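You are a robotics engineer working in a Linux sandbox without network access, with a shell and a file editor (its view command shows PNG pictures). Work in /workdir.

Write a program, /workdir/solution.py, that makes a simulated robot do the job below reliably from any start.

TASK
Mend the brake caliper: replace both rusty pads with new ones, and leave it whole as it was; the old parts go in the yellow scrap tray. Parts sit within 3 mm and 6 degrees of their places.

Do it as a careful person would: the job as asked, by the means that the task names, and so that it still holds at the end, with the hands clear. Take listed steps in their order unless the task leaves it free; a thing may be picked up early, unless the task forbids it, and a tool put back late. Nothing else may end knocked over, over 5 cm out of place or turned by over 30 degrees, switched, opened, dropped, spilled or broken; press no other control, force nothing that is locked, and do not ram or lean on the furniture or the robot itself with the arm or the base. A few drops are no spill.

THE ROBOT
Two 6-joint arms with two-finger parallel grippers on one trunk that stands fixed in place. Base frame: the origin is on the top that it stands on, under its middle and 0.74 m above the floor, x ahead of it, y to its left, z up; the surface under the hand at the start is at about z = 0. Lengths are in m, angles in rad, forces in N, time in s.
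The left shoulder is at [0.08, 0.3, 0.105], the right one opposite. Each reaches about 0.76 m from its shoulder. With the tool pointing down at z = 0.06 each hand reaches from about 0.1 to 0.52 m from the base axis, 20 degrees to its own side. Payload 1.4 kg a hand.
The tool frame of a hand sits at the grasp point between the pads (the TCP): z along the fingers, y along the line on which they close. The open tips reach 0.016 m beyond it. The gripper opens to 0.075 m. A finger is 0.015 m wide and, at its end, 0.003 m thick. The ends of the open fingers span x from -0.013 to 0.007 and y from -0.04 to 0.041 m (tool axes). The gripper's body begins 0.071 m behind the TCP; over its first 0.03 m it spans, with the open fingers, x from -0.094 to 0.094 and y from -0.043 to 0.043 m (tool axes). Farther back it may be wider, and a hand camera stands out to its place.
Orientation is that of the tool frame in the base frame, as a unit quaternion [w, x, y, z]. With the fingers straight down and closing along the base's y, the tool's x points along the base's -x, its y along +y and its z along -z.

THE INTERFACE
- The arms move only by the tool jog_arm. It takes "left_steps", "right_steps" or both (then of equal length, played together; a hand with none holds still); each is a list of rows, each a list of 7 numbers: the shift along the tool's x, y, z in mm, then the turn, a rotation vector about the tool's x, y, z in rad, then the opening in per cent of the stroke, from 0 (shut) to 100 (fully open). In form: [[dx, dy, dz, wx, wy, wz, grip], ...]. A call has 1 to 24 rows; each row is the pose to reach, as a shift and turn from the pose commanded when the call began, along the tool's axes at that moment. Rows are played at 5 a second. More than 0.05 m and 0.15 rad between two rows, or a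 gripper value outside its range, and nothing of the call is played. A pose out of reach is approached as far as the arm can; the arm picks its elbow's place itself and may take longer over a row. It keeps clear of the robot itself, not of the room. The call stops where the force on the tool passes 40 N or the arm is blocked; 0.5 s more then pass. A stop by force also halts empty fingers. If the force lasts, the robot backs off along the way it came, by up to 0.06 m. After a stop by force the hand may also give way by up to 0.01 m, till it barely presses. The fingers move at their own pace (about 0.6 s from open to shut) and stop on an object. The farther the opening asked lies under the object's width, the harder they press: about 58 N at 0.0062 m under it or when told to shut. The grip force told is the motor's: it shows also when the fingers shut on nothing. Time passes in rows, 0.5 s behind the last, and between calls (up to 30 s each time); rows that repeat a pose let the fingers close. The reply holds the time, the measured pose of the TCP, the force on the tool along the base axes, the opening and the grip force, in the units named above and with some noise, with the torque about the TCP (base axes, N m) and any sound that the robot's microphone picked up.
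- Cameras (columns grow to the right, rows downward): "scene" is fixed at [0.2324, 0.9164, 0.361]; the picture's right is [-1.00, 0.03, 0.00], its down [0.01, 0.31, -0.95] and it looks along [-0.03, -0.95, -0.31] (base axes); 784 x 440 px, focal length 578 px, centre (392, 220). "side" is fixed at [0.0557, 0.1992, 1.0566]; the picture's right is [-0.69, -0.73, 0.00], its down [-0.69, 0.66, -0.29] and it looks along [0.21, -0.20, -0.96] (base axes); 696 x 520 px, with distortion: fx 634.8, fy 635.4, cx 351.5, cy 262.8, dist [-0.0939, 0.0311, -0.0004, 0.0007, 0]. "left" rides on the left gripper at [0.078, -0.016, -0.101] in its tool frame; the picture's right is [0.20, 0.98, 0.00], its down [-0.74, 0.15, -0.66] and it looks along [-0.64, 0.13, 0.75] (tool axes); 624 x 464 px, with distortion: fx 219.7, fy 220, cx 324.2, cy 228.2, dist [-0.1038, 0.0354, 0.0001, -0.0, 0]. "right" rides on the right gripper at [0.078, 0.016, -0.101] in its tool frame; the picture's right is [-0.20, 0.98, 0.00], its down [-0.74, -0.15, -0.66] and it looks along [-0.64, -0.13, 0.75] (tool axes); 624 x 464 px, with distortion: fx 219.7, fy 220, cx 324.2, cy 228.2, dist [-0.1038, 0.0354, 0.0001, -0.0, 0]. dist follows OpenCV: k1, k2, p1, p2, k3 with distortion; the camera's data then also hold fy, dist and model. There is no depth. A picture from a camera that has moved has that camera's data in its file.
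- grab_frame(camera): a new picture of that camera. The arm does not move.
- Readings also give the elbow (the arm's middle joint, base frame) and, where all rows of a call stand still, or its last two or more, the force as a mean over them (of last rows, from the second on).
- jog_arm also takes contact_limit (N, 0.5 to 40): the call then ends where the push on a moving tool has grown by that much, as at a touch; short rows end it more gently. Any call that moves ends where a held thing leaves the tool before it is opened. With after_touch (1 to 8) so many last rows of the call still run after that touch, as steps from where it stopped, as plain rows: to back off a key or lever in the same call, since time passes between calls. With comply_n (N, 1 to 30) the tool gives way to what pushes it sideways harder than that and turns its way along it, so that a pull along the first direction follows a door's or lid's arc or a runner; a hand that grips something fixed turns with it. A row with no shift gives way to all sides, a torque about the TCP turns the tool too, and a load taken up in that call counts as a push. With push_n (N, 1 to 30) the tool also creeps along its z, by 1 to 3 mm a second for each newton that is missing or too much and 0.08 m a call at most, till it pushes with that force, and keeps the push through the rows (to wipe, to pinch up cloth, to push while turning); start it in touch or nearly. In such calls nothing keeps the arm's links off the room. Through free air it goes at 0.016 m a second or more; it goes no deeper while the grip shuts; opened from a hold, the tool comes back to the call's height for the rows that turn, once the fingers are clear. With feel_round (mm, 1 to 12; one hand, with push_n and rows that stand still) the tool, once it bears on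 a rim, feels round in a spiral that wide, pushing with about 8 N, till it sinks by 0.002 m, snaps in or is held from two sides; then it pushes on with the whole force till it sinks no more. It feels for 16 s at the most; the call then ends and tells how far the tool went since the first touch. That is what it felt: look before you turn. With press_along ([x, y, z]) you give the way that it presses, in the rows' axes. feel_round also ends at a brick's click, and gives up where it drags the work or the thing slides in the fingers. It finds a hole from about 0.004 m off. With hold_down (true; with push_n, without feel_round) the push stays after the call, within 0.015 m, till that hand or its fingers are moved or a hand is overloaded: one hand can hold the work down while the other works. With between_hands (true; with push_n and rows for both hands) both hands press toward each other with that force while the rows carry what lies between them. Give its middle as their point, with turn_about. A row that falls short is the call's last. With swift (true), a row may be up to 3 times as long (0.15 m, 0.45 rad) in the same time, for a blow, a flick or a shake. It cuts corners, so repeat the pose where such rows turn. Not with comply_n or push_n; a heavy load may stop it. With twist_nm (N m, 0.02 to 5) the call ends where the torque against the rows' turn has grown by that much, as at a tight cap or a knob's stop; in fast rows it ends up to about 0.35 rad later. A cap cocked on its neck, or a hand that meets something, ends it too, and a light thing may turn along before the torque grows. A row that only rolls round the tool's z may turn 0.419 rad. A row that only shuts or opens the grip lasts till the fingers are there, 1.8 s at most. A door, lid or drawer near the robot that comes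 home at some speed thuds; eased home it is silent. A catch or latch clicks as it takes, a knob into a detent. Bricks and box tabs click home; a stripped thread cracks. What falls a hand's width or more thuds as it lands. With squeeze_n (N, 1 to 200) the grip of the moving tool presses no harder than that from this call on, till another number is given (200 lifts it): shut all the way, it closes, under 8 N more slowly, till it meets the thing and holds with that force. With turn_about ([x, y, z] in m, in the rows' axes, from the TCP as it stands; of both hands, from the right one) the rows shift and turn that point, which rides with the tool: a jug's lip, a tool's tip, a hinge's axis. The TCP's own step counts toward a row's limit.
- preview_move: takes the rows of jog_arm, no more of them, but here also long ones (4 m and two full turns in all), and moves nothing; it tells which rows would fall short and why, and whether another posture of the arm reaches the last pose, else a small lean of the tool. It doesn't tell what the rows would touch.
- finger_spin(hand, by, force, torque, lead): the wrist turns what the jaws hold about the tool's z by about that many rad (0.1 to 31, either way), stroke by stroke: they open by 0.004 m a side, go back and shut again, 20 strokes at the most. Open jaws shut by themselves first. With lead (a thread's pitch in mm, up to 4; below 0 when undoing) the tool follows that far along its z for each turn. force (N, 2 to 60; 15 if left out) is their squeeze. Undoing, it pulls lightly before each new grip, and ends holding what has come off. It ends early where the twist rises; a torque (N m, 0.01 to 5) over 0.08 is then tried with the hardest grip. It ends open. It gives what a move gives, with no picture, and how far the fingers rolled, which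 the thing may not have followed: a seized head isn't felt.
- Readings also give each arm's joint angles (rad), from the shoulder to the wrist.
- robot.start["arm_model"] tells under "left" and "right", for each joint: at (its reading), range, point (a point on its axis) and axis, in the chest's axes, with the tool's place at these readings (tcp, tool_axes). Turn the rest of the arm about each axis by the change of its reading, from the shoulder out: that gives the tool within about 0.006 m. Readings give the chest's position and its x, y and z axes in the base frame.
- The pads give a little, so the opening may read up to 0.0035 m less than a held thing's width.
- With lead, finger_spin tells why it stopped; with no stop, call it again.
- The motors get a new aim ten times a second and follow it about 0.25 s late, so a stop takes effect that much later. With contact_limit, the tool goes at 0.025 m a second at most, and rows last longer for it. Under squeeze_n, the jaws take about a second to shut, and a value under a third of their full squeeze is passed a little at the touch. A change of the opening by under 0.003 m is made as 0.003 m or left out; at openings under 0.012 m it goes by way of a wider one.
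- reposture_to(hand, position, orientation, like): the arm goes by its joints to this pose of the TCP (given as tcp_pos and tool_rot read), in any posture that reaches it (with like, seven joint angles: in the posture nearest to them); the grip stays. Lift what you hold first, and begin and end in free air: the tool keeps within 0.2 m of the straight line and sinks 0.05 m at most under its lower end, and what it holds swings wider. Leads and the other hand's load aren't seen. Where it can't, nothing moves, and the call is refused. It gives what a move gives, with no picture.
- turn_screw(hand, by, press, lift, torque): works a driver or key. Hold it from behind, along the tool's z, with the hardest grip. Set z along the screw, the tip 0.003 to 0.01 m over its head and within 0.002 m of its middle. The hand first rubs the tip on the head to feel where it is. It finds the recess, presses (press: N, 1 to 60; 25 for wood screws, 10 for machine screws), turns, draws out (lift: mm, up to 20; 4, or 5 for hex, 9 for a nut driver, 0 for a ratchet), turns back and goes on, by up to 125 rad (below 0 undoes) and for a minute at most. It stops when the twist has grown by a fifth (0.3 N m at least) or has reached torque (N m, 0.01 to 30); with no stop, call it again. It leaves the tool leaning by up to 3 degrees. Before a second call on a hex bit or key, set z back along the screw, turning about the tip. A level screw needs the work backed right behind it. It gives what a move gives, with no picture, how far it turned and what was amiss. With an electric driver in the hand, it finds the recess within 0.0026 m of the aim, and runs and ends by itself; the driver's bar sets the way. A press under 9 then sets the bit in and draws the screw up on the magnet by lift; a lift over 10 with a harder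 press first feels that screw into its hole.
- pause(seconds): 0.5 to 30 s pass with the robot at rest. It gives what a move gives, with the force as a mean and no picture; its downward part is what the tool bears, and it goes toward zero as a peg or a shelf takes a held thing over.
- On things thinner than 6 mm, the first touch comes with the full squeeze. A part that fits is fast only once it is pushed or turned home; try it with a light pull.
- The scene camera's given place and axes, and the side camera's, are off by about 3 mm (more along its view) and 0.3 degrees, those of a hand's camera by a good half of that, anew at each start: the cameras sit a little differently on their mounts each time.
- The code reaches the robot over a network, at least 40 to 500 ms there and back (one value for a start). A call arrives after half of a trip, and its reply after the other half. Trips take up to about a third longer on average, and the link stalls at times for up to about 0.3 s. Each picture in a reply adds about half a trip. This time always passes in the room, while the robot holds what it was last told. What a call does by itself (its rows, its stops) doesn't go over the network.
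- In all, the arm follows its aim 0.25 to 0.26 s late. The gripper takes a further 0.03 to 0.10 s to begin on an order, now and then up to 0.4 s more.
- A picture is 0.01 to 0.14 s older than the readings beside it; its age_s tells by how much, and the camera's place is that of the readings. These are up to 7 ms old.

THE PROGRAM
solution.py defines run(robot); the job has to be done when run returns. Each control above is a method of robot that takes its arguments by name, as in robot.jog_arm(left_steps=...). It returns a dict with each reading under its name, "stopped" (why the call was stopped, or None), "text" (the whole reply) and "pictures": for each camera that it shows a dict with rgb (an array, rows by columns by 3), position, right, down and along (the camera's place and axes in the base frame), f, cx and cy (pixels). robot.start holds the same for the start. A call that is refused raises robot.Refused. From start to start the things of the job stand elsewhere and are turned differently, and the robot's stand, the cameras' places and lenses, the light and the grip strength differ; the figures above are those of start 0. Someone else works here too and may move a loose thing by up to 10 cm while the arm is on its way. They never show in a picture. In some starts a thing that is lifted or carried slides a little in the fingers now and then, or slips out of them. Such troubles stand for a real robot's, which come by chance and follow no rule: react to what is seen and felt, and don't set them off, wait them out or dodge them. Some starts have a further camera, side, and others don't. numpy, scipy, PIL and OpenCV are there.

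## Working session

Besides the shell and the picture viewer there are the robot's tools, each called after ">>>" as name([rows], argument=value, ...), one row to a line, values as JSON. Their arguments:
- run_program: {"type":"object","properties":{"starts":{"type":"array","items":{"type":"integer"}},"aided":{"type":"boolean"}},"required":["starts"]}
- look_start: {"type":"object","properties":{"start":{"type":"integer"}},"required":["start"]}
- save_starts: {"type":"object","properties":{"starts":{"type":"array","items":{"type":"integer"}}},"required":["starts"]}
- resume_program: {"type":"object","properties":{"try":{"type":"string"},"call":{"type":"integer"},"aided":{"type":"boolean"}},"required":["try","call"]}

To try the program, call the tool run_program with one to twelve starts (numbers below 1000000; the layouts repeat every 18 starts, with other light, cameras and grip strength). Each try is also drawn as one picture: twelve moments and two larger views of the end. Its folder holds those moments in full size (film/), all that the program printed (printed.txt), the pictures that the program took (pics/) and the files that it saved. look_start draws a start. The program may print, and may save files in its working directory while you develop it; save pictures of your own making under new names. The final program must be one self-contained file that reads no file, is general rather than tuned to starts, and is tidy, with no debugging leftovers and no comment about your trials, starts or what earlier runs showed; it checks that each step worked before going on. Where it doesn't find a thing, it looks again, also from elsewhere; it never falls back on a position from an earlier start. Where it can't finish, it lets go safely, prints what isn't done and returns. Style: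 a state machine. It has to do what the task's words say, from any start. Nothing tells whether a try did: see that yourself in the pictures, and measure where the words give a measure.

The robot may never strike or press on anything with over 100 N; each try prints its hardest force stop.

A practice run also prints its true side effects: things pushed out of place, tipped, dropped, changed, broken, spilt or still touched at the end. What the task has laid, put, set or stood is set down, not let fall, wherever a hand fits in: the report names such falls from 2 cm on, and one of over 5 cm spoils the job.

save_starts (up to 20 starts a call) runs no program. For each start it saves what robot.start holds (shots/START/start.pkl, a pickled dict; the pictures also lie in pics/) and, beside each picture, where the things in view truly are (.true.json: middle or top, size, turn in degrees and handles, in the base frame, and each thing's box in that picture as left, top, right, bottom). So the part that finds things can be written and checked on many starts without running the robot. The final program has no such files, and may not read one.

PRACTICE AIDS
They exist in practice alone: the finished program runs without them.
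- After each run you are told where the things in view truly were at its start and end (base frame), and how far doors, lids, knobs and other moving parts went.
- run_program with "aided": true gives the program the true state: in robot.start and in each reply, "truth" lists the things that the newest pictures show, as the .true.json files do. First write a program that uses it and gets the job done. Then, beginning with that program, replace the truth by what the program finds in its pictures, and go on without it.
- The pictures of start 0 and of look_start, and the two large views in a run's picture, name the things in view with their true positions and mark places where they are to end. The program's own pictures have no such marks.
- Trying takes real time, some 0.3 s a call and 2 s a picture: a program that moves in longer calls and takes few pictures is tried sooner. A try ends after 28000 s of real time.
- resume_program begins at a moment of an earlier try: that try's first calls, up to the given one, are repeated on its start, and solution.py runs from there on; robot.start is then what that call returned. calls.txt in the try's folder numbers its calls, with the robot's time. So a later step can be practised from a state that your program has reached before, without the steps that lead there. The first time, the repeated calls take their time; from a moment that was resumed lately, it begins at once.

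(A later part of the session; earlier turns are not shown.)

```bash
cd /workdir && sed -n 1,420p solution.py
```

```text
"""Replace both rusty pads of the brake caliper with the new ones.

The left hand draws and pries the pins back until they hang in the near lugs, sets the
spring aside and lays the old pads in the tray. The right hand stands each new pad on
the table so that the left one can take it the right way round and lower it into the
caliper. Then the spring goes back and the pins are pressed home.

Every thing is found by fitting its shape to the pictures of the hand cameras; the same
fits tell how far each arm truly is from its readings. Lengths are in millimetres.
"""
import itertools
import re
from collections import namedtuple

import cv2
import numpy as np
from scipy.spatial import ConvexHull
from scipy.spatial.transform import Rotation

# ----------------------------------------------------------------------------- poses


def rotation(vector):
    return cv2.Rodrigues(np.asarray(vector, float))[0]


def turn_of(matrix):
    return Rotation.from_matrix(matrix[:3, :3]).as_rotvec()


def nearest_rotation(columns):
    u, _, vt = np.linalg.svd(np.array(columns, float).T)
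    return u @ vt


def pose(axes=np.eye(3), place=(0, 0, 0)):
    result = np.eye(4)
    result[:3, :3], result[:3, 3] = axes, place
    return result


def at(x=0., y=0., z=0., yaw=0., pitch=0., roll=0.):
    """The pose with this place and these angles in degrees."""
    return pose(Rotation.from_euler('ZYX', [yaw, pitch, roll], degrees=True).as_matrix(), (x, y, z))


def inverse(frame):
    return pose(frame[:3, :3].T, -frame[:3, :3].T @ frame[:3, 3])


def apply(frame, points):
    return np.asarray(points, float) @ frame[:3, :3].T + frame[:3, 3]


def offset(frame, origin):
    """Shift and rotation vector that lead from origin to frame."""
    return np.r_[frame[:3, 3] - origin[:3, 3], turn_of(frame @ inverse(origin))]


def nudged(frame, change):
    """The frame shifted, and turned about its own origin, by an offset."""
    return pose(rotation(change[3:]) @ frame[:3, :3], frame[:3, 3] + change[:3])


def levers(frame, point):
    """How a shift along and a turn about a frame's axes move a point that rides with it."""
    axes = np.kron(np.eye(2), frame[:3, :3])
    axes[:3] += np.cross(axes[3:].T, point - frame[:3, 3]).T
    return axes


def in_radians(values):
    """Three lengths and three angles, the angles given in degrees."""
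    return np.r_[values[:3], np.radians(values[3:])]


def distance(frame, other):
    return np.linalg.norm(frame[:3, 3] - other[:3, 3])


def angle(frame, other):
    return np.degrees(np.linalg.norm(offset(frame, other)[3:]))


def close_to(frame, other, scale=1):
    return distance(frame, other) < 12 * scale and angle(frame, other) < 4 * scale


def yaw_of(frame):
    return np.degrees(np.arctan2(frame[1, 0], frame[0, 0]))


def tool_at(point, heading, tilt, touch=(0, 0, 0)):
    """Tool pose with its point `touch` at `point`: fingers down, then tilted towards `heading`."""
    return at(*point, yaw=heading, pitch=180 - tilt) @ at(*-np.array(touch, float))


def raised(tool, length):
    """The tool moved up, as steeply as its fingers can slide past what is between them."""
    up = np.array([0, 0, 1]) - tool[2, 1] * tool[:3, 1]
    return at(*length * up / np.linalg.norm(up)) @ tool


# ---------------------------------------------------------------------------- shapes

# Edges that border on the last two materials, the hand and steel that mirrors its surroundings, are not used.
RED, BLUE, YELLOW, RUST, STEEL, DARK, TABLE, LINING, WORN, HAND, MIRROR = range(11)
# For each material in this order: its redness, yellowness and log brightness, and their spreads.
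COLOUR, SPREAD = np.array([
    [(.55, .05, -.5), (.17, .08, .6)], [(-.17, -.21, -.5), (.12, .08, .6)], [(.06, .45, -.3), (.07, .13, .6)],
    [(.24, .22, -.65), (.06, .08, .5)], [(0, .01, -.25), (.035, .04, .4)], [(0, .02, -1.3), (.04, .05, .6)],
    [(.10, .12, -.45), (.045, .05, .35)], [(.03, .06, -.7), (.04, .05, .6)], [(.12, .16, -1.6), (.08, .11, .4)],
    [(0, .02, -1.3), (.04, .05, .6)], [(0, .01, -.25), (.035, .04, .4)]], np.float32).swapaxes(0, 1)
SIGNS = (-1, 1)
AXES = {'x': [0, 1, 2], 'y': [1, 0, 2], 'z': [1, 2, 0]}


def block(x, y, z, chamfer=0.):
    """Corners of a box that spans these three ranges."""
    ranges = np.sort(np.array([x, y, z], float))
    return np.array([ranges[range(3), ends] + chamfer * (1 - 2 * np.array(ends)) * (np.arange(3) != keep)
                     for ends in itertools.product((0, 1), repeat=3) for keep in range(3 if chamfer else 1)])


def prism(axis, span, outline):
    return np.array([[h, u, v] for h in span for u, v in outline], float)[:, AXES[axis]]


def lathe(axis, centre, profile, sides, phase=0.):
    turns = phase + np.arange(sides) * 2 * np.pi / sides
    return np.vstack([prism(axis, [h], centre + r * np.c_[np.cos(turns), np.sin(turns)]) for h, r in profile])


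def placed(parts, frame):
    return [(apply(frame, corners), material) for corners, material in parts]


def caliper_parts():
    """Origin on the table under the middle; the pins run along x and are drawn towards -x."""
    parts = [(block((-75, 75), (-100, 100), (0, 8), 1.5), BLUE),
             (lathe('z', (31.9, -54), [(76, 4.6), (94.1, 4.6)], 10), DARK),
             (prism('x', (-5, 5), [(s * y, z) for s in SIGNS for y, z in ((35, 8), (35, 60), (12, 66))]), STEEL)]
    for s in SIGNS:
        parts += [(block((s * 22.2, s * 42), (-66, 66), (8, 76), 4), RED),
                  (block((-23, 23), (s * 35, s * 68), (30, 78), 4), RED),
                  (lathe('x', (0, 48), [(s * 39, 25), (s * 51.5, 25), (s * 56, 20.5)], 24), RED),
                  (lathe('x', (s * 53.1, 57.2), [(-40, 6.8), (-48.7, 6.8)], 6), DARK)]
        for t in SIGNS:
            lug = [(t * 24 + u * y, z) for u in SIGNS for y, z in ((8, 70), (8, 91.8), (7.3, 93.6), (5.5, 94.3))]
            parts += [(prism('x', (s * 22.3, s * 42), lug), RED),
                      (lathe('z', (s * 65.2, t * 90.3), [(8, 6.9), (10.3, 6.9)], 12), STEEL),
                      (lathe('z', (s * 65.2, t * 90.3), [(8, 5.8), (14.1, 5.8)], 6), STEEL)]
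    return parts


def pad_parts(paint, lining):
    """Origin at the foot of the back plate, the lining towards +x."""
    plate = [(s * y, z) for s in SIGNS for y, z in ((32, 0), (34, 2), (34, 62))]
    parts = [(prism('x', (0, 5), plate), paint)]
    for s in SIGNS:
        ear = [(s * y, z) for y, z in ((8, 61), (8, 62), (10, 66), (29.7, 66), (34, 61.8), (34, 61))]
        parts += [(prism('x', (0, 5), ear), paint), (block((3, 15), (s * 1.9, s * 30), (0, 42)), lining),
                  (lathe('x', (s * 24, 57.5), [(-.1, 3.7), (5.1, 3.7)], 8), DARK)]
    return parts


def pin_parts():
    """Origin at the end of the head, the shaft along +x."""
    return [(lathe('x', (0, 0), [(0, 6.2), (1, 7.2), (15.5, 7.2), (16.5, 6.2)], 6, np.pi / 6), YELLOW),
            (lathe('x', (0, 0), [(16.5, 6.1), (17.7, 6.1)], 12), STEEL),
            (lathe('x', (0, 0), [(16.5, 2.1), (99, 2.1), (103, 1)], 12), STEEL)]


def spring_parts():
    """Origin under the middle, level with the feet of the wings; the bar runs along x."""
    wing = [(0, 12.5), (8.1, 12.5), (18, 1.5), (32.1, 1.5), (36.1, 5.2)]
    return [(block((-24.9, 24.9), (-7, 7), (12, 13)), STEEL)] + [
        (prism('x', (-9.9, 9.9), [(s * y, z - below) for y, z in stretch for below in (0, 1)]), material)
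        for s in SIGNS for *stretch, material in zip(wing, wing[1:], (STEEL, STEEL, STEEL, MIRROR))]


def holder_parts():
    parts = [(block((-70, 70), (-45, 45), (0, 10), 1.5), DARK)]
    for slot, s in itertools.product((-35, 35), SIGNS):
        parts += [(block((slot + s * 8.1, slot + s * 13), (-39.3, 39.3), (3, 25)), DARK),
                  (block((slot - 9, slot + 9), (s * 35.7, s * 39.3), (3, 25)), DARK)]
    return parts


def tray_parts():
    parts = [(block((-77, 77), (-97, 97), (0, 4)), YELLOW)]
    for s in SIGNS:
        parts += [(block((s * 77, s * 80), (-97, 97), (0, 28)), YELLOW),
                  (block((-77, 77), (s * 97, s * 100), (0, 28)), YELLOW)]
    return parts


def finger_parts(side, material):
    """One finger of the shut gripper, in the tool frame."""
    sections = [[(x, side * y, z) for x, outer in ((5.2, thick), (web, thin)) for y in (inner, outer)]
                for z, web, inner, thick, thin in ((16, -5.9, .4, 3.7, 3.7), (-3.8, -21.9, .3, 6, 3.6),
                                                   (-50, -65, 3.6, 23.4, 8), (-71, -94, 3.6, 23.4, 8))]
    return [(np.array(near + far), m) for near, far, m in zip(sections, sections[1:], (material, material, HAND))]


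class Body:
    """A rigid shape of convex parts, with points along its edges for fitting it to pictures."""

    def __init__(self, parts, pitch=2.):
        self.parts = parts
        self.corners = np.vstack([corners for corners, _ in parts])
        self.materials = np.array([material for _, material in parts])
        self.middle = (self.corners.min(0) + self.corners.max(0)) / 2
        self.radius = np.linalg.norm(self.corners - self.middle, axis=1).max()
        planes, first, samples = [], [], []
        for corners, _ in parts:
            hull = ConvexHull(corners)
            normals = hull.equations[:, :3]
            first.append(len(planes))
            planes += list(np.unique(hull.equations.round(4), axis=0))
            for face, (triangle, neighbours) in enumerate(zip(hull.simplices, hull.neighbors)):
                for opposite, other in enumerate(neighbours):
                    if other > face and normals[face] @ normals[other] < .9995:
                        a, b = corners[np.delete(triangle, opposite)]
                        length = np.linalg.norm(b - a)
                        count = int(length / pitch + .5)
                        samples += [(a + (b - a) * (k + .5) / count, (b - a) / length, normals[face], normals[other])
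                                    for k in range(count)]
        self.planes, self.first = np.array(planes, np.float32), np.array(first)
        self.points, self.directions, self.normals_a, self.normals_b = np.array(samples).transpose(1, 0, 2)

    def skin(self, count):
        """Points strewn evenly over the outside, with their normals and materials."""
        hulls = [(corners, ConvexHull(corners), material) for corners, material in self.parts]
        triangles = np.vstack([corners[hull.simplices] for corners, hull, _ in hulls])
        faces = np.vstack([np.c_[hull.equations[:, :3], np.full(hull.nsimplex, m)] for _, hull, m in hulls])
        areas = np.linalg.norm(np.cross(*(triangles[:, 1:] - triangles[:, :1]).swapaxes(0, 1)), axis=1).cumsum()
        picks = np.searchsorted(areas, (np.arange(count) + .5) / count * areas[-1])
        weights = np.random.default_rng(0).dirichlet(np.ones(3), count)
        points, normals = np.einsum('nk,nkj->nj', weights, triangles[picks]), faces[picks, :3]
        heights = self.planes[:, :3] @ (points + .05 * normals).T + self.planes[:, 3:]
        outside = (np.maximum.reduceat(heights, self.first) > 0).all(0)
        return points[outside], normals[outside], faces[picks, 3][outside].astype(int)

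    def cast(self, frame, rays):
        """Depth, material and face number where the camera's rays meet the body standing at frame."""
        depth, material, face = np.full(len(rays), np.inf), np.full(len(rays), -1), np.full(len(rays), -1)
        centre = apply(frame, self.middle)
        near = np.flatnonzero(centre @ centre - (rays @ centre) ** 2 / (rays ** 2).sum(1) < self.radius ** 2)
        if len(near):
            eye = inverse(frame)[:3, 3].astype(np.float32)
            slope = self.planes[:, :3] @ (rays[near] @ frame[:3, :3]).T.astype(np.float32)
            slope[slope == 0] = 1e-9
            crossing = -(self.planes[:, :3] @ eye + self.planes[:, 3])[:, None] / slope
            inward = np.where(slope < 0, crossing, -np.inf)
            enter = np.maximum.reduceat(inward, self.first)
            leave = np.minimum.reduceat(np.where(slope > 0, crossing, np.inf), self.first)
            enter[(enter > leave) | (enter <= 0)] = np.inf
            nearest = enter.min(0)
            hit = np.isfinite(nearest)
            depth[near] = nearest
            material[near] = np.where(hit, self.materials[enter.argmin(0)], -1)
            face[near] = np.where(hit, (inward == nearest).argmax(0), -1)
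        return depth, material, face


CALIPER, HOLDER, TRAY = Body(caliper_parts(), 3), Body(holder_parts(), 3), Body(tray_parts(), 4)
OLD_PAD, NEW_PAD = Body(pad_parts(RUST, WORN)), Body(pad_parts(BLUE, LINING))
PIN, SPRING = Body(pin_parts(), 1.5), Body(spring_parts(), 1.5)
FINGERS = {side: Body(finger_parts(side, HAND), 20) for side in SIGNS}
PALM = Body([(block((-94, 30), (-60, 60), (-130, -74)), HAND)], 20)

# Where the parts belong, in the frame of the caliper or the holder.
PAD_SEATS = {-1: at(-21.5, 0, 30), 1: at(21.5, 0, 30, yaw=180)}
PIN_SEATS = {side: at(-59.7, side * 24, 87.5) for side in SIGNS}
SPRING_SEAT = at(z=81)
HOLDER_SEATS = {side: at(side * 35 - 7.5, 0, 10) for side in SIGNS}


# ---------------------------------------------------------------------------- vision
# Poses are in the camera's frame here; a scene is a list of (body, pose).

Fit = namedtuple('Fit', 'pose quality count information')
OWN_FACES = 10000
WOOD = (.085, .12)    # redness and yellowness of the table in an untinted picture


class View:
    """A picture with its lens and the colour features of its pixels, less the camera's tint."""

    def __init__(self, picture, tint=(0, 0)):
        self.image = picture['rgb'].astype(np.float32) / 255
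        self.size = np.array(self.image.shape[1::-1])
        self.lens = np.array([[picture['f'], 0, picture['cx'] - .5],
                              [0, picture.get('fy', picture['f']), picture['cy'] - .5], [0, 0, 1]])
        self.distortion = np.array(picture.get('dist', np.zeros(5)), float)
        soft = cv2.GaussianBlur(self.image, (0, 0), .6) + .03
        r, g, b = cv2.split(soft)
        self.features = np.dstack([(r - g) / (r + g), (g - b) / (g + b), np.log(soft.max(2))]) - np.float32([*tint, 0])
        like = np.dstack([np.exp(-.5 * (((self.features - colour) / spread) ** 2).sum(2)) / spread.prod() ** .5
                          for colour, spread in zip(COLOUR, SPREAD)])
        self.classes = like / (like.max(2, keepdims=True) + .05)

    def tint(self):
        """The tint that is left in the picture, going by the table's wood."""
        wood = self.features[(np.abs(self.features - COLOUR[TABLE]) < 2.5 * SPREAD[TABLE]).all(2)]
        return np.clip(np.median(wood, 0)[:2] - WOOD, -.05, .05) if len(wood) > self.size.prod() / 5 else 0

    def project(self, points):
        x = points[..., :2] / np.maximum(points[..., 2:], 1)
        r2 = np.minimum((x ** 2).sum(-1, keepdims=True), 6)
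        k1, k2, p1, p2, k3 = self.distortion
        x = (x * (1 + r2 * (k1 + r2 * (k2 + r2 * k3)))
             + 2 * x[..., :1] * x[..., 1:] * [p1, p2] + (r2 + 2 * x ** 2) * [p2, p1])
        return x * self.lens.diagonal()[:2] + self.lens[:2, 2]

    def rays(self, pixels):
        x = cv2.undistortPointsIter(np.asarray(pixels, float).reshape(-1, 1, 2), self.lens, self.distortion,
                                    None, None, (cv2.TERM_CRITERIA_COUNT, 20, 0)).reshape(-1, 2)
        return np.c_[x, np.ones(len(x))]

    def shows(self, pixels, margin=3):
        return ((pixels > margin) & (pixels < self.size - 1 - margin)).all(-1)

    def likeness(self, points, materials):
        """How well the picture shows these materials at the points (any leading axes), from 0 to 1."""
        pixels = self.project(points)
        column, row = np.moveaxis(np.clip(pixels + .5, 0, self.size - 1).astype(int), -1, 0)
        weights = np.bincount(materials)[materials] ** -.5
        return np.where(self.shows(pixels, 0), self.classes[row, column, materials], .3) @ weights / weights.sum()


def cast(scene, rays):
    """Depth, material and face number of what each ray meets first."""
    depth, material, face = np.full(len(rays), np.inf), np.full(len(rays), TABLE), np.full(len(rays), -1)
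    for number, (body, frame) in enumerate(scene):
        d, m, f = body.cast(frame, rays)
        nearer = d < depth
        depth[nearer], material[nearer], face[nearer] = d[nearer], m[nearer], f[nearer] + OWN_FACES * number
    return depth, material, face


def visible_edges(view, body, frame, others):
    """The body's edge points in sight, their pixels and normals, and the materials on either side."""
    scene = [(body, frame)] + others
    points, sight = apply(frame, body.points), body.points - inverse(frame)[:3, 3]
    front_a, front_b = (body.normals_a * sight).sum(1) < 0, (body.normals_b * sight).sum(1) < 0
    sharp = (body.normals_a * body.normals_b).sum(1) < .88
    pixels = view.project(points)
    keep = np.flatnonzero(((front_a != front_b) | (front_a & sharp)) & view.shows(pixels) & (points[:, 2] > 20))
    keep = keep[cast(scene, points[keep] / points[keep, 2:])[0] > points[keep, 2] - .4]
    if len(keep) < 10:
        return None
    pixels = pixels[keep]
    tangents = view.project(points[keep] + .1 * body.directions[keep] @ frame[:3, :3].T) - pixels
    normals = tangents[:, ::-1] * [1, -1] / (np.linalg.norm(tangents, axis=1, keepdims=True) + 1e-12)
    _, material, face = cast(scene, view.rays(np.vstack([pixels - 1.5 * normals, pixels + 1.5 * normals])))
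    material, face = material.reshape(2, -1).T, face.reshape(2, -1).T
    real = (face[:, 0] != face[:, 1]) & (material < HAND).all(1)
    return (body.points[keep][real], pixels[real], normals[real], material[real]) if real.sum() >= 10 else None


def find_steps(view, pixels, normals, materials, reach):
    """Per edge point: the way along its normal to the step in colour, its strength, and if two materials meet."""
    ways = np.arange(-reach - 1, reach + 1.01, .5)
    lines = pixels[:, None] + ways[:, None] * normals[:, None]
    grids = [(lines + side * normals[:, None, ::-1] * [1, -1]).astype(np.float32) for side in (-1, 0, 1)]
    features, colours = (sum(cv2.remap(image, grid, None, cv2.INTER_LINEAR, borderMode=cv2.BORDER_REPLICATE)
                             for grid in grids) / 3 for image in (view.features, view.image))
    ways = ways[2:-2]
    size = np.linalg.norm(colours[:, 3:-1] - colours[:, 1:-3], axis=2)
    scale = np.array([1, 1, .25])
    wanted = (COLOUR[materials[:, 1]] - COLOUR[materials[:, 0]]) * scale
    contrast = np.linalg.norm(wanted, axis=1, keepdims=True)
    agreement = np.einsum('nkc,nc->nk', (features[:, 4:] - features[:, :-4]) * scale, wanted / (contrast + 1e-9))
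    distinct = contrast > .15
    score = np.where(distinct, np.sqrt(np.maximum(agreement, 0) * size), size / 2)
    rows = np.arange(len(pixels))
    best = (score * np.exp(-.5 * (ways / (.9 * reach)) ** 2)).argmax(1)
    for climb in (True, True, False):
        best = np.clip(best, 1, len(ways) - 2)
        before, peak, after = around = np.stack([size[rows, best + k] for k in (-1, 0, 1)])
        if climb:
            best += around.argmax(0) - 1
    way = ways[best] + .25 * np.clip((after - before) / np.maximum(2 * peak - before - after, 1e-6), -1, 1)
    strength = np.clip((score[rows, best] - .015) / .06, 0, 1) * (peak >= np.maximum(before, after))
    return way, strength, distinct[:, 0]


def centred_offset(body, frame, origin):
    """The offset between two poses of a body, taken at its middle."""
    return offset(frame @ at(*body.middle), origin @ at(*body.middle))


def fit(view, body, frame, others, expected, covariance, reaches=(8, 5, 3, 2, 2)):
    """Move a body from frame until its edges lie on the picture's, held near `expected` by the covariance."""
    prior = np.linalg.inv(covariance)
    for reach in reaches:
        edges = visible_edges(view, body, frame, others)
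        if edges is None:
            return Fit(frame, 0., 0, np.zeros((6, 6)))
        local, pixels, normals, materials = edges
        way, strength, distinct = find_steps(view, pixels, normals, materials, reach)
        strength = strength * np.where(distinct, 1, .5 if reach <= 3 else 0)
        goals = pixels + way[:, None] * normals
        for step in range(4):
            points, centre = apply(frame, local), apply(frame, body.middle)
            pixels = view.project(points)
            misses = ((goals - pixels) * normals).sum(1)
            slopes = np.stack([((view.project(points + .01 * axis) - pixels) * normals).sum(1) / .01
                               for axis in np.eye(3)], 1)
            slopes = np.hstack([slopes, np.cross(points - centre, slopes)])
            tolerance = max(.5, .4 * reach / (1 + step))
            weighted = slopes.T * strength / (1 + (misses / tolerance) ** 2) ** 2 / (4 * tolerance) ** 2
            information = weighted @ slopes
            change = np.linalg.solve(information + prior,
                                     weighted @ misses - prior @ centred_offset(body, frame, expected))
            frame = nudged(frame @ at(*body.middle), change) @ at(*-body.middle)
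    matched = (np.abs(misses) < 1) & (strength > .2)
    return Fit(frame, matched[distinct].sum() / max(distinct.sum(), 10), matched.sum(), information)
```

>>> run_program(starts=[200,201,202,203,204,205,206,207,208,209,210,211])

```text
start 200: the program ran to its end; ended at 559 s after 463 calls; force stops 0; side effects: none; picture: runs/038_start200/film.png
truly, at the start (base frame, m): new blue pad middle [0.358, -0.265, 0.043], turned -84.0 degrees; new blue pad middle [0.428, -0.258, 0.043], turned -84.0 degrees; pad spring middle [0.36, -0.05, 0.087], turned -90.0 degrees; pad pin middle [0.352, -0.026, 0.087], turned -90.0 degrees; pad pin middle [0.352, -0.074, 0.087], turned -90.0 degrees; rusty pad middle [0.346, -0.05, 0.063], turned -90.0 degrees; rusty pad middle [0.374, -0.05, 0.063], turned 90.0 degrees; scrap top [0.32, 0.205, 0.004], turned -90.0 degrees; pad holder middle [0.393, -0.261, 0.013], turned -84.0 degrees; yellow scrap tray middle [0.32, 0.205, 0.014], turned -90.0 degrees; leaflet middle [0.595, 0.104, 0.133], turned -86.0 degrees; brake pad box middle [0.67, 0.44, 0.038], turned -86.0 degrees; brake fluid bottle middle [0.68, -0.47, 0.088], turned -90.0 degrees; copper grease can middle [0.67, -0.57, 0.108], turned -105.0 degrees
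truly, at the end (base frame, m): new blue pad middle [0.346, -0.05, 0.063], turned -90.0 degrees; new blue pad middle [0.374, -0.05, 0.063], turned 90.0 degrees; pad spring middle [0.361, -0.051, 0.087], turned -90.0 degrees; pad pin middle [0.352, -0.026, 0.087], turned -90.0 degrees; pad pin middle [0.352, -0.074, 0.087], turned -91.0 degrees; rusty pad middle [0.317, 0.161, 0.012], turned 3.0 degrees; rusty pad middle [0.32, 0.251, 0.012], turned 161.0 degrees; scrap top [0.32, 0.205, 0.004], turned -90.0 degrees; pad holder middle [0.393, -0.261, 0.013], turned -84.0 degrees; yellow scrap tray middle [0.32, 0.205, 0.014], turned -90.0 degrees
Both pads are replaced, and the caliper is whole again.

start 201: the program ran to its end; ended at 586 s after 484 calls; force stops 0; side effects: none; picture: runs/038_start201/film.png
truly, at the start (base frame, m): new blue pad middle [0.33, -0.314, 0.043], turned -79.0 degrees; new blue pad middle [0.399, -0.3, 0.043], turned -79.0 degrees; pad spring middle [0.31, -0.05, 0.087], turned -90.0 degrees; pad pin middle [0.302, -0.026, 0.087], turned -90.0 degrees; pad pin middle [0.302, -0.074, 0.087], turned -90.0 degrees; rusty pad middle [0.296, -0.05, 0.063], turned -90.0 degrees; rusty pad middle [0.324, -0.05, 0.063], turned 90.0 degrees; scrap top [0.27, 0.205, 0.004], turned -90.0 degrees; pad holder middle [0.365, -0.307, 0.013], turned -79.0 degrees; yellow scrap tray middle [0.27, 0.205, 0.014], turned -90.0 degrees; brake pad box middle [0.62, 0.44, 0.038], turned -86.0 degrees; brake fluid bottle middle [0.63, -0.47, 0.088], turned -90.0 degrees; leaflet middle [0.528, 0.017, 0.133], turned -96.0 degrees; copper grease can middle [0.62, -0.57, 0.108], turned -105.0 degrees
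truly, at the end (base frame, m): new blue pad middle [0.296, -0.049, 0.063], turned -90.0 degrees; new blue pad middle [0.324, -0.051, 0.063], turned 90.0 degrees; pad spring middle [0.311, -0.05, 0.087], turned -90.0 degrees; pad pin middle [0.295, -0.026, 0.087], turned -90.0 degrees; pad pin middle [0.302, -0.074, 0.087], turned -90.0 degrees; rusty pad middle [0.286, 0.162, 0.012], turned -10.0 degrees; rusty pad middle [0.29, 0.261, 0.012], turned 173.0 degrees; scrap top [0.27, 0.205, 0.004], turned -90.0 degrees; pad holder middle [0.364, -0.307, 0.013], turned -79.0 degrees; yellow scrap tray middle [0.27, 0.205, 0.014], turned -90.0 degrees; copper grease can middle [0.62, -0.57, 0.108], turned -105.0 degrees; brake pad box middle [0.62, 0.44, 0.038], turned -86.0 degrees; brake fluid bottle middle [0.63, -0.47, 0.088], turned -90.0 degrees
Both pads are replaced, and the caliper is whole again.

start 202: the program ran to its end; ended at 633 s after 429 calls; force stops 0; side effects: none; picture: runs/038_start202/film.png
truly, at the start (base frame, m): new blue pad middle [0.301, -0.082, 0.043], turned -88.0 degrees; new blue pad middle [0.371, -0.08, 0.043], turned -88.0 degrees; pad spring middle [0.26, 0.1, 0.087], turned -90.0 degrees; pad pin middle [0.252, 0.124, 0.087], turned -90.0 degrees; pad pin middle [0.252, 0.076, 0.087], turned -90.0 degrees; rusty pad middle [0.246, 0.1, 0.063], turned -90.0 degrees; rusty pad middle [0.274, 0.1, 0.063], turned 90.0 degrees; scrap top [0.22, 0.355, 0.004], turned -90.0 degrees; yellow scrap tray middle [0.22, 0.355, 0.014], turned -90.0 degrees; leaflet middle [0.464, 0.237, 0.133], turned -83.0 degrees; brake fluid bottle middle [0.58, -0.32, 0.088], turned -90.0 degrees; copper grease can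 middle [0.57, -0.42, 0.108], turned -105.0 degrees; pad holder middle [0.336, -0.081, 0.013], turned -88.0 degrees; engine oil bottle middle [0.57, -0.65, 0.112], turned -82.0 degrees; brake pad box middle [0.57, 0.59, 0.038], turned -86.0 degrees
truly, at the end (base frame, m): new blue pad middle [0.246, 0.101, 0.063], turned -90.0 degrees; new blue pad middle [0.275, 0.101, 0.063], turned 90.0 degrees; pad spring middle [0.261, 0.101, 0.087], turned -90.0 degrees; pad pin middle [0.252, 0.124, 0.087], turned -90.0 degrees; pad pin middle [0.252, 0.076, 0.087], turned -90.0 degrees; rusty pad middle [0.233, 0.335, 0.012], turned -8.0 degrees; rusty pad middle [0.235, 0.404, 0.014], turned -142.0 degrees; scrap top [0.22, 0.355, 0.004], turned -90.0 degrees; yellow scrap tray middle [0.22, 0.355, 0.014], turned -90.0 degrees; leaflet middle [0.464, 0.237, 0.133], turned -83.0 degrees; copper grease can middle [0.57, -0.42, 0.108], turned -105.0 degrees; brake pad box middle [0.57, 0.59, 0.038], turned -86.0 degrees; engine oil bottle middle [0.57, -0.65, 0.112], turned -82.0 degrees; brake fluid bottle middle [0.58, -0.32, 0.088], turned -90.0 degrees; idler gear middle [0.195, -0.915, 0.031], turned -86.0 degrees
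Both pads are replaced, and the caliper is whole again.

start 203: the program ran to its end; ended at 588 s after 489 calls; force stops 0; side effects: none; picture: runs/038_start203/film.png
truly, at the start (base frame, m): new blue pad middle [0.293, -0.136, 0.043], turned -93.0 degrees; new blue pad middle [0.363, -0.14, 0.043], turned -93.0 degrees; pad spring middle [0.36, 0.1, 0.087], turned -90.0 degrees; pad pin middle [0.352, 0.124, 0.087], turned -90.0 degrees; pad pin middle [0.352, 0.076, 0.087], turned -90.0 degrees; rusty pad middle [0.346, 0.1, 0.063], turned -90.0 degrees; rusty pad middle [0.374, 0.1, 0.063], turned 90.0 degrees; scrap top [0.32, 0.355, 0.004], turned -90.0 degrees; yellow scrap tray middle [0.32, 0.355, 0.014], turned -90.0 degrees; pad holder middle [0.328, -0.138, 0.013], turned -93.0 degrees; leaflet middle [0.572, 0.16, 0.133], turned -73.0 degrees; brake fluid bottle middle [0.68, -0.32, 0.088], turned -90.0 degrees; copper grease can middle [0.67, -0.42, 0.108], turned -105.0 degrees; brake pad box middle [0.67, 0.59, 0.038], turned -86.0 degrees; engine oil bottle middle [0.67, -0.65, 0.112], turned -82.0 degrees
truly, at the end (base frame, m): new blue pad middle [0.346, 0.1, 0.063], turned -90.0 degrees; new blue pad middle [0.374, 0.101, 0.063], turned 90.0 degrees; pad spring middle [0.361, 0.101, 0.087], turned -90.0 degrees; pad pin middle [0.352, 0.124, 0.087], turned -90.0 degrees; pad pin middle [0.352, 0.076, 0.087], turned -90.0 degrees; rusty pad middle [0.32, 0.309, 0.012], turned 2.0 degrees; rusty pad middle [0.337, 0.401, 0.012], turned 179.0 degrees; scrap top [0.32, 0.355, 0.004], turned -90.0 degrees; yellow scrap tray middle [0.32, 0.355, 0.014], turned -90.0 degrees; pad holder middle [0.328, -0.138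, 0.013], turned -93.0 degrees
Both pads are replaced, and the caliper is whole again.

start 204: the program ran to its end; ended at 672 s after 422 calls; force stops 0; side effects: none; picture: runs/038_start204/film.png
truly, at the start (base frame, m): new blue pad middle [0.25, -0.17, 0.043], turned -66.0 degrees; new blue pad middle [0.314, -0.141, 0.043], turned -66.0 degrees; pad spring middle [0.36, 0.1, 0.087], turned -90.0 degrees; pad pin middle [0.352, 0.124, 0.087], turned -90.0 degrees; pad pin middle [0.352, 0.076, 0.087], turned -90.0 degrees; rusty pad middle [0.346, 0.1, 0.063], turned -90.0 degrees; rusty pad middle [0.374, 0.1, 0.063], turned 90.0 degrees; scrap top [0.32, 0.355, 0.004], turned -90.0 degrees; yellow scrap tray middle [0.32, 0.355, 0.014], turned -90.0 degrees; pad holder middle [0.282, -0.156, 0.013], turned -66.0 degrees; leaflet middle [0.631, 0.219, 0.133], turned -89.0 degrees; brake fluid bottle middle [0.68, -0.32, 0.088], turned -90.0 degrees; copper grease can middle [0.67, -0.42, 0.108], turned -105.0 degrees; brake pad box middle [0.67, 0.59, 0.038], turned -86.0 degrees; engine oil bottle middle [0.67, -0.65, 0.112], turned -82.0 degrees
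truly, at the end (base frame, m): new blue pad middle [0.346, 0.101, 0.063], turned -90.0 degrees; new blue pad middle [0.374, 0.101, 0.063], turned 90.0 degrees; pad spring middle [0.2, 0.149, 0.006], turned 89.0 degrees; pad pin middle [0.281, 0.125, 0.084], turned -90.0 degrees; pad pin middle [0.279, 0.076, 0.083], turned -91.0 degrees; rusty pad middle [0.32, 0.309, 0.012], turned 2.0 degrees; rusty pad middle [0.321, 0.403, 0.012], turned 177.0 degrees; scrap top [0.32, 0.355, 0.004], turned -90.0 degrees; yellow scrap tray middle [0.32, 0.355, 0.014], turned -90.0 degrees; pad holder middle [0.282, -0.156, 0.013], turned -66.0 degrees
Trouble: something slipped out of the left hand.
Trouble: there is no way to take the spring.
Trouble: there is no way to take the spring.
Trouble: there is no way to take the spring.
Trouble: there is no way to take the spring.
Trouble: there is no way to take the spring.
Trouble: there is no way to take the spring.
Trouble: there is no way to take the spring.
Trouble: there is no way to take the spring.
Trouble: there is no way to take the spring.
Trouble: there is no way to take the spring.
Trouble: there is no way to take the spring.
Trouble: there is no way to take the spring.
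Trouble: there is no way to take the spring.
Trouble: there is no way to take the spring.
Trouble: there is no way to take the spring.
Trouble: there is no way to take the spring.
Trouble: there is no way to take the spring.
Trouble: there is no way to take the spring.
Trouble: there is no way to take the spring.
Trouble: there is no way to take the spring.
Trouble: there is no way to take the spring.
Trouble: there is no way to take the spring.
Trouble: there is no way to take the spring.
Trouble: there is no way to take the spring.
Trouble: there is no way to take the spring.
Not done, as these are not in their places: spring, pin, pin.

start 205: the program ran to its end; ended at 632 s after 446 calls; force stops 0; side effects: none; picture: runs/038_start205/film.png
truly, at the start (base frame, m): new blue pad middle [0.17, -0.083, 0.043], turned -50.0 degrees; new blue pad middle [0.224, -0.039, 0.043], turned -50.0 degrees; pad spring middle [0.36, 0.15, 0.087], turned -90.0 degrees; pad pin middle [0.352, 0.174, 0.087], turned -90.0 degrees; pad pin middle [0.352, 0.126, 0.087], turned -90.0 degrees; rusty pad middle [0.346, 0.15, 0.063], turned -90.0 degrees; rusty pad middle [0.374, 0.15, 0.063], turned 90.0 degrees; scrap top [0.32, 0.405, 0.004], turned -90.0 degrees; yellow scrap tray middle [0.32, 0.405, 0.014], turned -90.0 degrees; leaflet middle [0.608, 0.173, 0.133], turned -90.0 degrees; copper grease can middle [0.67, -0.37, 0.108], turned -105.0 degrees; brake fluid bottle middle [0.68, -0.27, 0.088], turned -90.0 degrees; pad holder middle [0.197, -0.061, 0.013], turned -50.0 degrees; engine oil bottle middle [0.67, -0.6, 0.112], turned -82.0 degrees; brake pad box middle [0.67, 0.64, 0.038], turned -86.0 degrees
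truly, at the end (base frame, m): new blue pad middle [0.346, 0.15, 0.063], turned -90.0 degrees; new blue pad middle [0.374, 0.151, 0.063], turned 90.0 degrees; pad spring middle [0.36, 0.151, 0.087], turned -90.0 degrees; pad pin middle [0.352, 0.174, 0.087], turned -90.0 degrees; pad pin middle [0.352, 0.126, 0.087], turned -90.0 degrees; rusty pad middle [0.319, 0.361, 0.012], turned 16.0 degrees; rusty pad middle [0.342, 0.453, 0.012], turned 175.0 degrees; scrap top [0.32, 0.405, 0.004], turned -90.0 degrees; yellow scrap tray middle [0.32, 0.405, 0.014], turned -90.0 degrees
Both pads are replaced, and the caliper is whole again.

start 206: the program ran to its end; ended at 3846 s after 1921 calls; force stops 0; side effects: none; picture: runs/038_start206/film.png
truly, at the start (base frame, m): new blue pad middle [0.125, -0.088, 0.043], turned -108.0 degrees; new blue pad middle [0.192, -0.11, 0.043], turned -108.0 degrees; pad spring middle [0.26, 0.1, 0.087], turned -90.0 degrees; pad pin middle [0.252, 0.124, 0.087], turned -90.0 degrees; pad pin middle [0.252, 0.076, 0.087], turned -90.0 degrees; rusty pad middle [0.246, 0.1, 0.063], turned -90.0 degrees; rusty pad middle [0.274, 0.1, 0.063], turned 90.0 degrees; scrap top [0.22, 0.355, 0.004], turned -90.0 degrees; yellow scrap tray middle [0.22, 0.355, 0.014], turned -90.0 degrees; brake fluid bottle middle [0.58, -0.32, 0.088], turned -90.0 degrees; copper grease can middle [0.57, -0.42, 0.108], turned -105.0 degrees; leaflet middle [0.471, 0.099, 0.133], turned -88.0 degrees; pad holder middle [0.159, -0.099, 0.013], turned -108.0 degrees; engine oil bottle middle [0.57, -0.65, 0.112], turned -82.0 degrees; brake pad box middle [0.57, 0.59, 0.038], turned -86.0 degrees
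truly, at the end (base frame, m): new blue pad middle [0.125, -0.088, 0.043], turned -108.0 degrees; new blue pad middle [0.192, -0.11, 0.043], turned -108.0 degrees; pad spring middle [0.26, 0.1, 0.087], turned -90.0 degrees; pad pin middle [0.157, 0.138, 0.011], turned 108.0 degrees; pad pin middle [0.181, 0.076, 0.084], turned -89.0 degrees; rusty pad middle [0.246, 0.1, 0.063], turned -90.0 degrees; rusty pad middle [0.274, 0.1, 0.063], turned 90.0 degrees; scrap top [0.22, 0.355, 0.004], turned -90.0 degrees; yellow scrap tray middle [0.22, 0.355, 0.014], turned -90.0 degrees; copper grease can middle [0.57, -0.42, 0.108], turned -105.0 degrees; engine oil bottle middle [0.57, -0.65, 0.112], turned -82.0 degrees; brake fluid bottle middle [0.58, -0.32, 0.088], turned -90.0 degrees; brake pad box middle [0.57, 0.59, 0.038], turned -86.0 degrees; pad holder middle [0.159, -0.099, 0.013], turned -108.0 degrees
Trouble: the pin is not where it was.
Trouble: there is no way to take the pin.
Trouble: there is no way to take the pin.
Trouble: there is no way to take the pin.
Trouble: there is no way to take the pin.
Trouble: there is no way to take the pin.
Trouble: there is no way to take the pin.
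Trouble: there is no way to take the pin.
Trouble: there is no way to take the pin.
Trouble: there is no way to take the pin.
Trouble: there is no way to take the pin.
Trouble: there is no way to take the pin.
Trouble: there is no way to take the pin.
Trouble: there is no way to take the pin.
Trouble: there is no way to take the pin.
Trouble: there is no way to take the pin.
Trouble: there is no way to take the pin.
Trouble: there is no way to take the pin.
Trouble: there is no way to take the pin.
Trouble: there is no way to take the pin.
Trouble: there is no way to take the pin.
Trouble: there is no way to take the pin.
Trouble: the pin is not to be found.
Trouble: there is no way to take the pin.
Trouble: there is no way to take the pin.
Trouble: there is no way to take the pin.
Trouble: there is no way to take the pin.
Trouble: there is no way to take the pin.
Trouble: there is no way to take the pin.
Not done, as these are not in their places: old pad, old pad, new pad, new pad, pin, pin.

start 207: the program ran to its end; ended at 566 s after 475 calls; force stops 0; side effects: none; picture: runs/038_start207/film.png
truly, at the start (base frame, m): new blue pad middle [0.316, -0.225, 0.043], turned -60.0 degrees; new blue pad middle [0.377, -0.191, 0.043], turned -60.0 degrees; pad spring middle [0.26, 0.05, 0.087], turned -90.0 degrees; pad pin middle [0.252, 0.074, 0.087], turned -90.0 degrees; pad pin middle [0.252, 0.026, 0.087], turned -90.0 degrees; rusty pad middle [0.246, 0.05, 0.063], turned -90.0 degrees; rusty pad middle [0.274, 0.05, 0.063], turned 90.0 degrees; scrap top [0.22, 0.305, 0.004], turned -90.0 degrees; pad holder middle [0.346, -0.208, 0.013], turned -60.0 degrees; leaflet middle [0.484, 0.13, 0.133], turned -95.0 degrees; brake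 fluid bottle middle [0.58, -0.37, 0.088], turned -90.0 degrees; yellow scrap tray middle [0.22, 0.305, 0.014], turned -90.0 degrees; copper grease can middle [0.57, -0.47, 0.108], turned -105.0 degrees; brake pad box middle [0.57, 0.54, 0.038], turned -86.0 degrees; engine oil bottle middle [0.57, -0.7, 0.112], turned -82.0 degrees
truly, at the end (base frame, m): new blue pad middle [0.246, 0.05, 0.063], turned -90.0 degrees; new blue pad middle [0.274, 0.051, 0.063], turned 90.0 degrees; pad spring middle [0.261, 0.05, 0.087], turned -90.0 degrees; pad pin middle [0.252, 0.074, 0.087], turned -90.0 degrees; pad pin middle [0.252, 0.026, 0.087], turned -90.0 degrees; rusty pad middle [0.235, 0.254, 0.012], turned -30.0 degrees; rusty pad middle [0.239, 0.337, 0.014], turned -153.0 degrees; scrap top [0.22, 0.305, 0.004], turned -90.0 degrees; yellow scrap tray middle [0.22, 0.305, 0.014], turned -90.0 degrees; pad holder middle [0.346, -0.208, 0.013], turned -60.0 degrees; copper grease can middle [0.57, -0.47, 0.108], turned -105.0 degrees; brake pad box middle [0.57, 0.54, 0.038], turned -86.0 degrees; brake fluid bottle middle [0.58, -0.37, 0.088], turned -90.0 degrees; engine oil bottle middle [0.57, -0.7, 0.112], turned -82.0 degrees
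Both pads are replaced, and the caliper is whole again.

start 208: the program ran to its end; ended at 504 s after 438 calls; force stops 0; side effects: none; picture: runs/038_start208/film.png
truly, at the start (base frame, m): new blue pad middle [0.117, -0.037, 0.043], turned -119.0 degrees; new blue pad middle [0.178, -0.071, 0.043], turned -119.0 degrees; pad spring middle [0.26, 0.1, 0.087], turned -90.0 degrees; pad pin middle [0.252, 0.124, 0.087], turned -90.0 degrees; pad pin middle [0.252, 0.076, 0.087], turned -90.0 degrees; rusty pad middle [0.246, 0.1, 0.063], turned -90.0 degrees; rusty pad middle [0.274, 0.1, 0.063], turned 90.0 degrees; scrap top [0.22, 0.355, 0.004], turned -90.0 degrees; leaflet middle [0.466, 0.25, 0.133], turned -78.0 degrees; yellow scrap tray middle [0.22, 0.355, 0.014], turned -90.0 degrees; brake fluid bottle middle [0.58, -0.32, 0.088], turned -90.0 degrees; copper grease can middle [0.57, -0.42, 0.108], turned -105.0 degrees; pad holder middle [0.147, -0.054, 0.013], turned -119.0 degrees; engine oil bottle middle [0.57, -0.65, 0.112], turned -82.0 degrees; brake pad box middle [0.57, 0.59, 0.038], turned -86.0 degrees
truly, at the end (base frame, m): new blue pad middle [0.246, 0.101, 0.063], turned -90.0 degrees; new blue pad middle [0.274, 0.101, 0.063], turned 89.0 degrees; pad spring middle [0.26, 0.1, 0.087], turned -90.0 degrees; pad pin middle [0.252, 0.124, 0.087], turned -90.0 degrees; pad pin middle [0.252, 0.076, 0.087], turned -90.0 degrees; rusty pad middle [0.236, 0.316, 0.012], turned 16.0 degrees; rusty pad middle [0.234, 0.407, 0.012], turned -154.0 degrees; scrap top [0.22, 0.355, 0.004], turned -90.0 degrees; yellow scrap tray middle [0.22, 0.355, 0.014], turned -90.0 degrees; copper grease can middle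 [0.57, -0.42, 0.108], turned -105.0 degrees; leaflet middle [0.466, 0.25, 0.133], turned -78.0 degrees; engine oil bottle middle [0.57, -0.65, 0.112], turned -82.0 degrees; brake fluid bottle middle [0.58, -0.32, 0.088], turned -90.0 degrees; brake pad box middle [0.57, 0.59, 0.038], turned -86.0 degrees
Both pads are replaced, and the caliper is whole again.

start 209: the program ran to its end; ended at 671 s after 530 calls; force stops 0; side effects: none; picture: runs/038_start209/film.png
truly, at the start (base frame, m): new blue pad middle [0.202, -0.158, 0.043], turned -52.0 degrees; new blue pad middle [0.258, -0.115, 0.043], turned -52.0 degrees; pad spring middle [0.31, 0.05, 0.087], turned -90.0 degrees; pad pin middle [0.302, 0.074, 0.087], turned -90.0 degrees; pad pin middle [0.302, 0.026, 0.087], turned -90.0 degrees; rusty pad middle [0.296, 0.05, 0.063], turned -90.0 degrees; rusty pad middle [0.324, 0.05, 0.063], turned 90.0 degrees; scrap top [0.27, 0.305, 0.004], turned -90.0 degrees; yellow scrap tray middle [0.27, 0.305, 0.014], turned -90.0 degrees; leaflet middle [0.545, 0.166, 0.133], turned -96.0 degrees; brake fluid bottle middle [0.63, -0.37, 0.088], turned -90.0 degrees; pad holder middle [0.23, -0.136, 0.013], turned -52.0 degrees; copper grease can middle [0.62, -0.47, 0.108], turned -105.0 degrees; brake pad box middle [0.62, 0.54, 0.038], turned -86.0 degrees
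truly, at the end (base frame, m): new blue pad middle [0.296, 0.05, 0.063], turned -90.0 degrees; new blue pad middle [0.324, 0.05, 0.063], turned 90.0 degrees; pad spring middle [0.31, 0.05, 0.087], turned -90.0 degrees; pad pin middle [0.302, 0.074, 0.087], turned -90.0 degrees; pad pin middle [0.302, 0.026, 0.087], turned -90.0 degrees; rusty pad middle [0.286, 0.253, 0.012], turned -12.0 degrees; rusty pad middle [0.285, 0.36, 0.012], turned -167.0 degrees; scrap top [0.27, 0.305, 0.004], turned -90.0 degrees; yellow scrap tray middle [0.27, 0.305, 0.014], turned -90.0 degrees; pad holder middle [0.229, -0.134, 0.013], turned -51.0 degrees; brake pad box middle [0.62, 0.54, 0.038], turned -86.0 degrees; copper grease can middle [0.62, -0.47, 0.108], turned -105.0 degrees
Trouble: the pin is not where it was.
Both pads are replaced, and the caliper is whole again.

start 210: the program ran to its end; ended at 216 s after 207 calls; force stops 0; side effects: none; picture: runs/038_start210/film.png
truly, at the start (base frame, m): new blue pad middle [0.296, -0.149, 0.043], turned -90.0 degrees; new blue pad middle [0.366, -0.149, 0.043], turned -90.0 degrees; pad spring middle [0.31, 0.05, 0.087], turned -90.0 degrees; pad pin middle [0.302, 0.074, 0.087], turned -90.0 degrees; pad pin middle [0.302, 0.026, 0.087], turned -90.0 degrees; rusty pad middle [0.296, 0.05, 0.063], turned -90.0 degrees; rusty pad middle [0.324, 0.05, 0.063], turned 90.0 degrees; scrap top [0.27, 0.305, 0.004], turned -90.0 degrees; yellow scrap tray middle [0.27, 0.305, 0.014], turned -90.0 degrees; pad holder middle [0.331, -0.149, 0.013], turned -90.0 degrees; brake fluid bottle middle [0.63, -0.37, 0.088], turned -90.0 degrees; copper grease can middle [0.62, -0.47, 0.108], turned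 -105.0 degrees; leaflet middle [0.574, 0.051, 0.133], turned -92.0 degrees; brake pad box middle [0.62, 0.54, 0.038], turned -86.0 degrees
truly, at the end (base frame, m): new blue pad middle [0.296, -0.149, 0.043], turned -90.0 degrees; new blue pad middle [0.366, -0.149, 0.043], turned -90.0 degrees; pad spring middle [0.31, 0.05, 0.087], turned -90.0 degrees; pad pin middle [0.302, 0.074, 0.087], turned -90.0 degrees; pad pin middle [0.212, -0.023, 0.011], turned -100.0 degrees; rusty pad middle [0.296, 0.05, 0.063], turned -90.0 degrees; rusty pad middle [0.324, 0.05, 0.063], turned 90.0 degrees; scrap top [0.27, 0.305, 0.004], turned -90.0 degrees; yellow scrap tray middle [0.27, 0.305, 0.014], turned -90.0 degrees; pad holder middle [0.331, -0.149, 0.013], turned -90.0 degrees; copper grease can middle [0.62, -0.47, 0.108], turned -105.0 degrees; brake pad box middle [0.62, 0.54, 0.038], turned -86.0 degrees
Trouble: the pin is not where it was.
Trouble: there is no way to take the pin.
Trouble: there is no way to take the pin.
Trouble: there is no way to take the pin.
Trouble: there is no way to take the pin.
Trouble: there is no way to take the pin.
Trouble: there is no way to take the pin.
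Trouble: there is no way to take the pin.
Trouble: there is no way to take the pin.
Trouble: there is no way to take the pin.
Trouble: there is no way to take the pin.
Trouble: there is no way to take the pin.
Trouble: there is no way to take the pin.
Trouble: there is no way to take the pin.
Trouble: there is no way to take the pin.
Trouble: there is no way to take the pin.
Trouble: there is no way to take the pin.
Trouble: there is no way to take the pin.
Trouble: there is no way to take the pin.
Trouble: there is no way to take the pin.
Trouble: there is no way to take the pin.
Trouble: there is no way to take the pin.
Trouble: there is no way to take the pin.
Trouble: there is no way to take the pin.
Trouble: there is no way to take the pin.
Trouble: there is no way to take the pin.
Trouble: there is no way to take the pin.
Trouble: there is no way to take the pin.
Trouble: there is no way to take the pin.
Trouble: there is no way to take the pin.
Trouble: there is no way to take the pin.
Trouble: there is no way to take the pin.
Trouble: there is no way to take the pin.
Trouble: there is no way to take the pin.
Not done, as these are not in their places: old pad, old pad, new pad, new pad, pin.

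start 211: the program ran to its end; ended at 2128 s after 1219 calls; force stops 0; side effects: none; picture: runs/038_start211/film.png
truly, at the start (base frame, m): new blue pad middle [0.185, -0.102, 0.043], turned -67.0 degrees; new blue pad middle [0.249, -0.075, 0.043], turned -67.0 degrees; pad spring middle [0.36, 0.1, 0.087], turned -90.0 degrees; pad pin middle [0.352, 0.124, 0.087], turned -90.0 degrees; pad pin middle [0.352, 0.076, 0.087], turned -90.0 degrees; rusty pad middle [0.346, 0.1, 0.063], turned -90.0 degrees; rusty pad middle [0.374, 0.1, 0.063], turned 90.0 degrees; scrap top [0.32, 0.355, 0.004], turned -90.0 degrees; yellow scrap tray middle [0.32, 0.355, 0.014], turned -90.0 degrees; leaflet middle [0.572, 0.194, 0.133], turned -96.0 degrees; brake fluid bottle middle [0.68, -0.32, 0.088], turned -90.0 degrees; copper grease can middle [0.67, -0.42, 0.108], turned -105.0 degrees; pad holder middle [0.217, -0.089, 0.013], turned -67.0 degrees; brake pad box middle [0.67, 0.59, 0.038], turned -86.0 degrees; engine oil bottle middle [0.67, -0.65, 0.112], turned -82.0 degrees
truly, at the end (base frame, m): new blue pad middle [0.185, -0.102, 0.043], turned -67.0 degrees; new blue pad middle [0.249, -0.075, 0.043], turned -67.0 degrees; pad spring middle [0.36, 0.1, 0.087], turned -90.0 degrees; pad pin middle [0.352, 0.124, 0.087], turned -90.0 degrees; pad pin middle [0.257, 0.068, 0.011], turned 79.0 degrees; rusty pad middle [0.346, 0.1, 0.063], turned -90.0 degrees; rusty pad middle [0.374, 0.1, 0.063], turned 90.0 degrees; scrap top [0.32, 0.355, 0.004], turned -90.0 degrees; yellow scrap tray middle [0.32, 0.355, 0.014], turned -90.0 degrees; pad holder middle [0.217, -0.089, 0.013], turned -67.0 degrees
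Trouble: the pin is not where it was.
Trouble: there is no way to take the pin.
Trouble: there is no way to take the pin.
Trouble: there is no way to take the pin.
Trouble: there is no way to take the pin.
Trouble: there is no way to take the pin.
Trouble: there is no way to take the pin.
Trouble: there is no way to take the pin.
Trouble: there is no way to take the pin.
Trouble: there is no way to take the pin.
Trouble: there is no way to take the pin.
Trouble: there is no way to take the pin.
Trouble: there is no way to take the pin.
Trouble: there is no way to take the pin.
Trouble: there is no way to take the pin.
Trouble: there is no way to take the pin.
Trouble: there is no way to take the pin.
Trouble: the pin is not to be found.
Trouble: there is no way to take the pin.
Trouble: there is no way to take the pin.
Trouble: there is no way to take the pin.
Trouble: there is no way to take the pin.
Trouble: there is no way to take the pin.
Trouble: there is no way to take the pin.
Trouble: there is no way to take the pin.
Trouble: there is no way to take the pin.
Trouble: there is no way to take the pin.
Trouble: there is no way to take the pin.
Trouble: there is no way to take the pin.
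Trouble: there is no way to take the pin.
Trouble: there is no way to take the pin.
Not done, as these are not in their places: old pad, old pad, new pad, new pad, pin.
```

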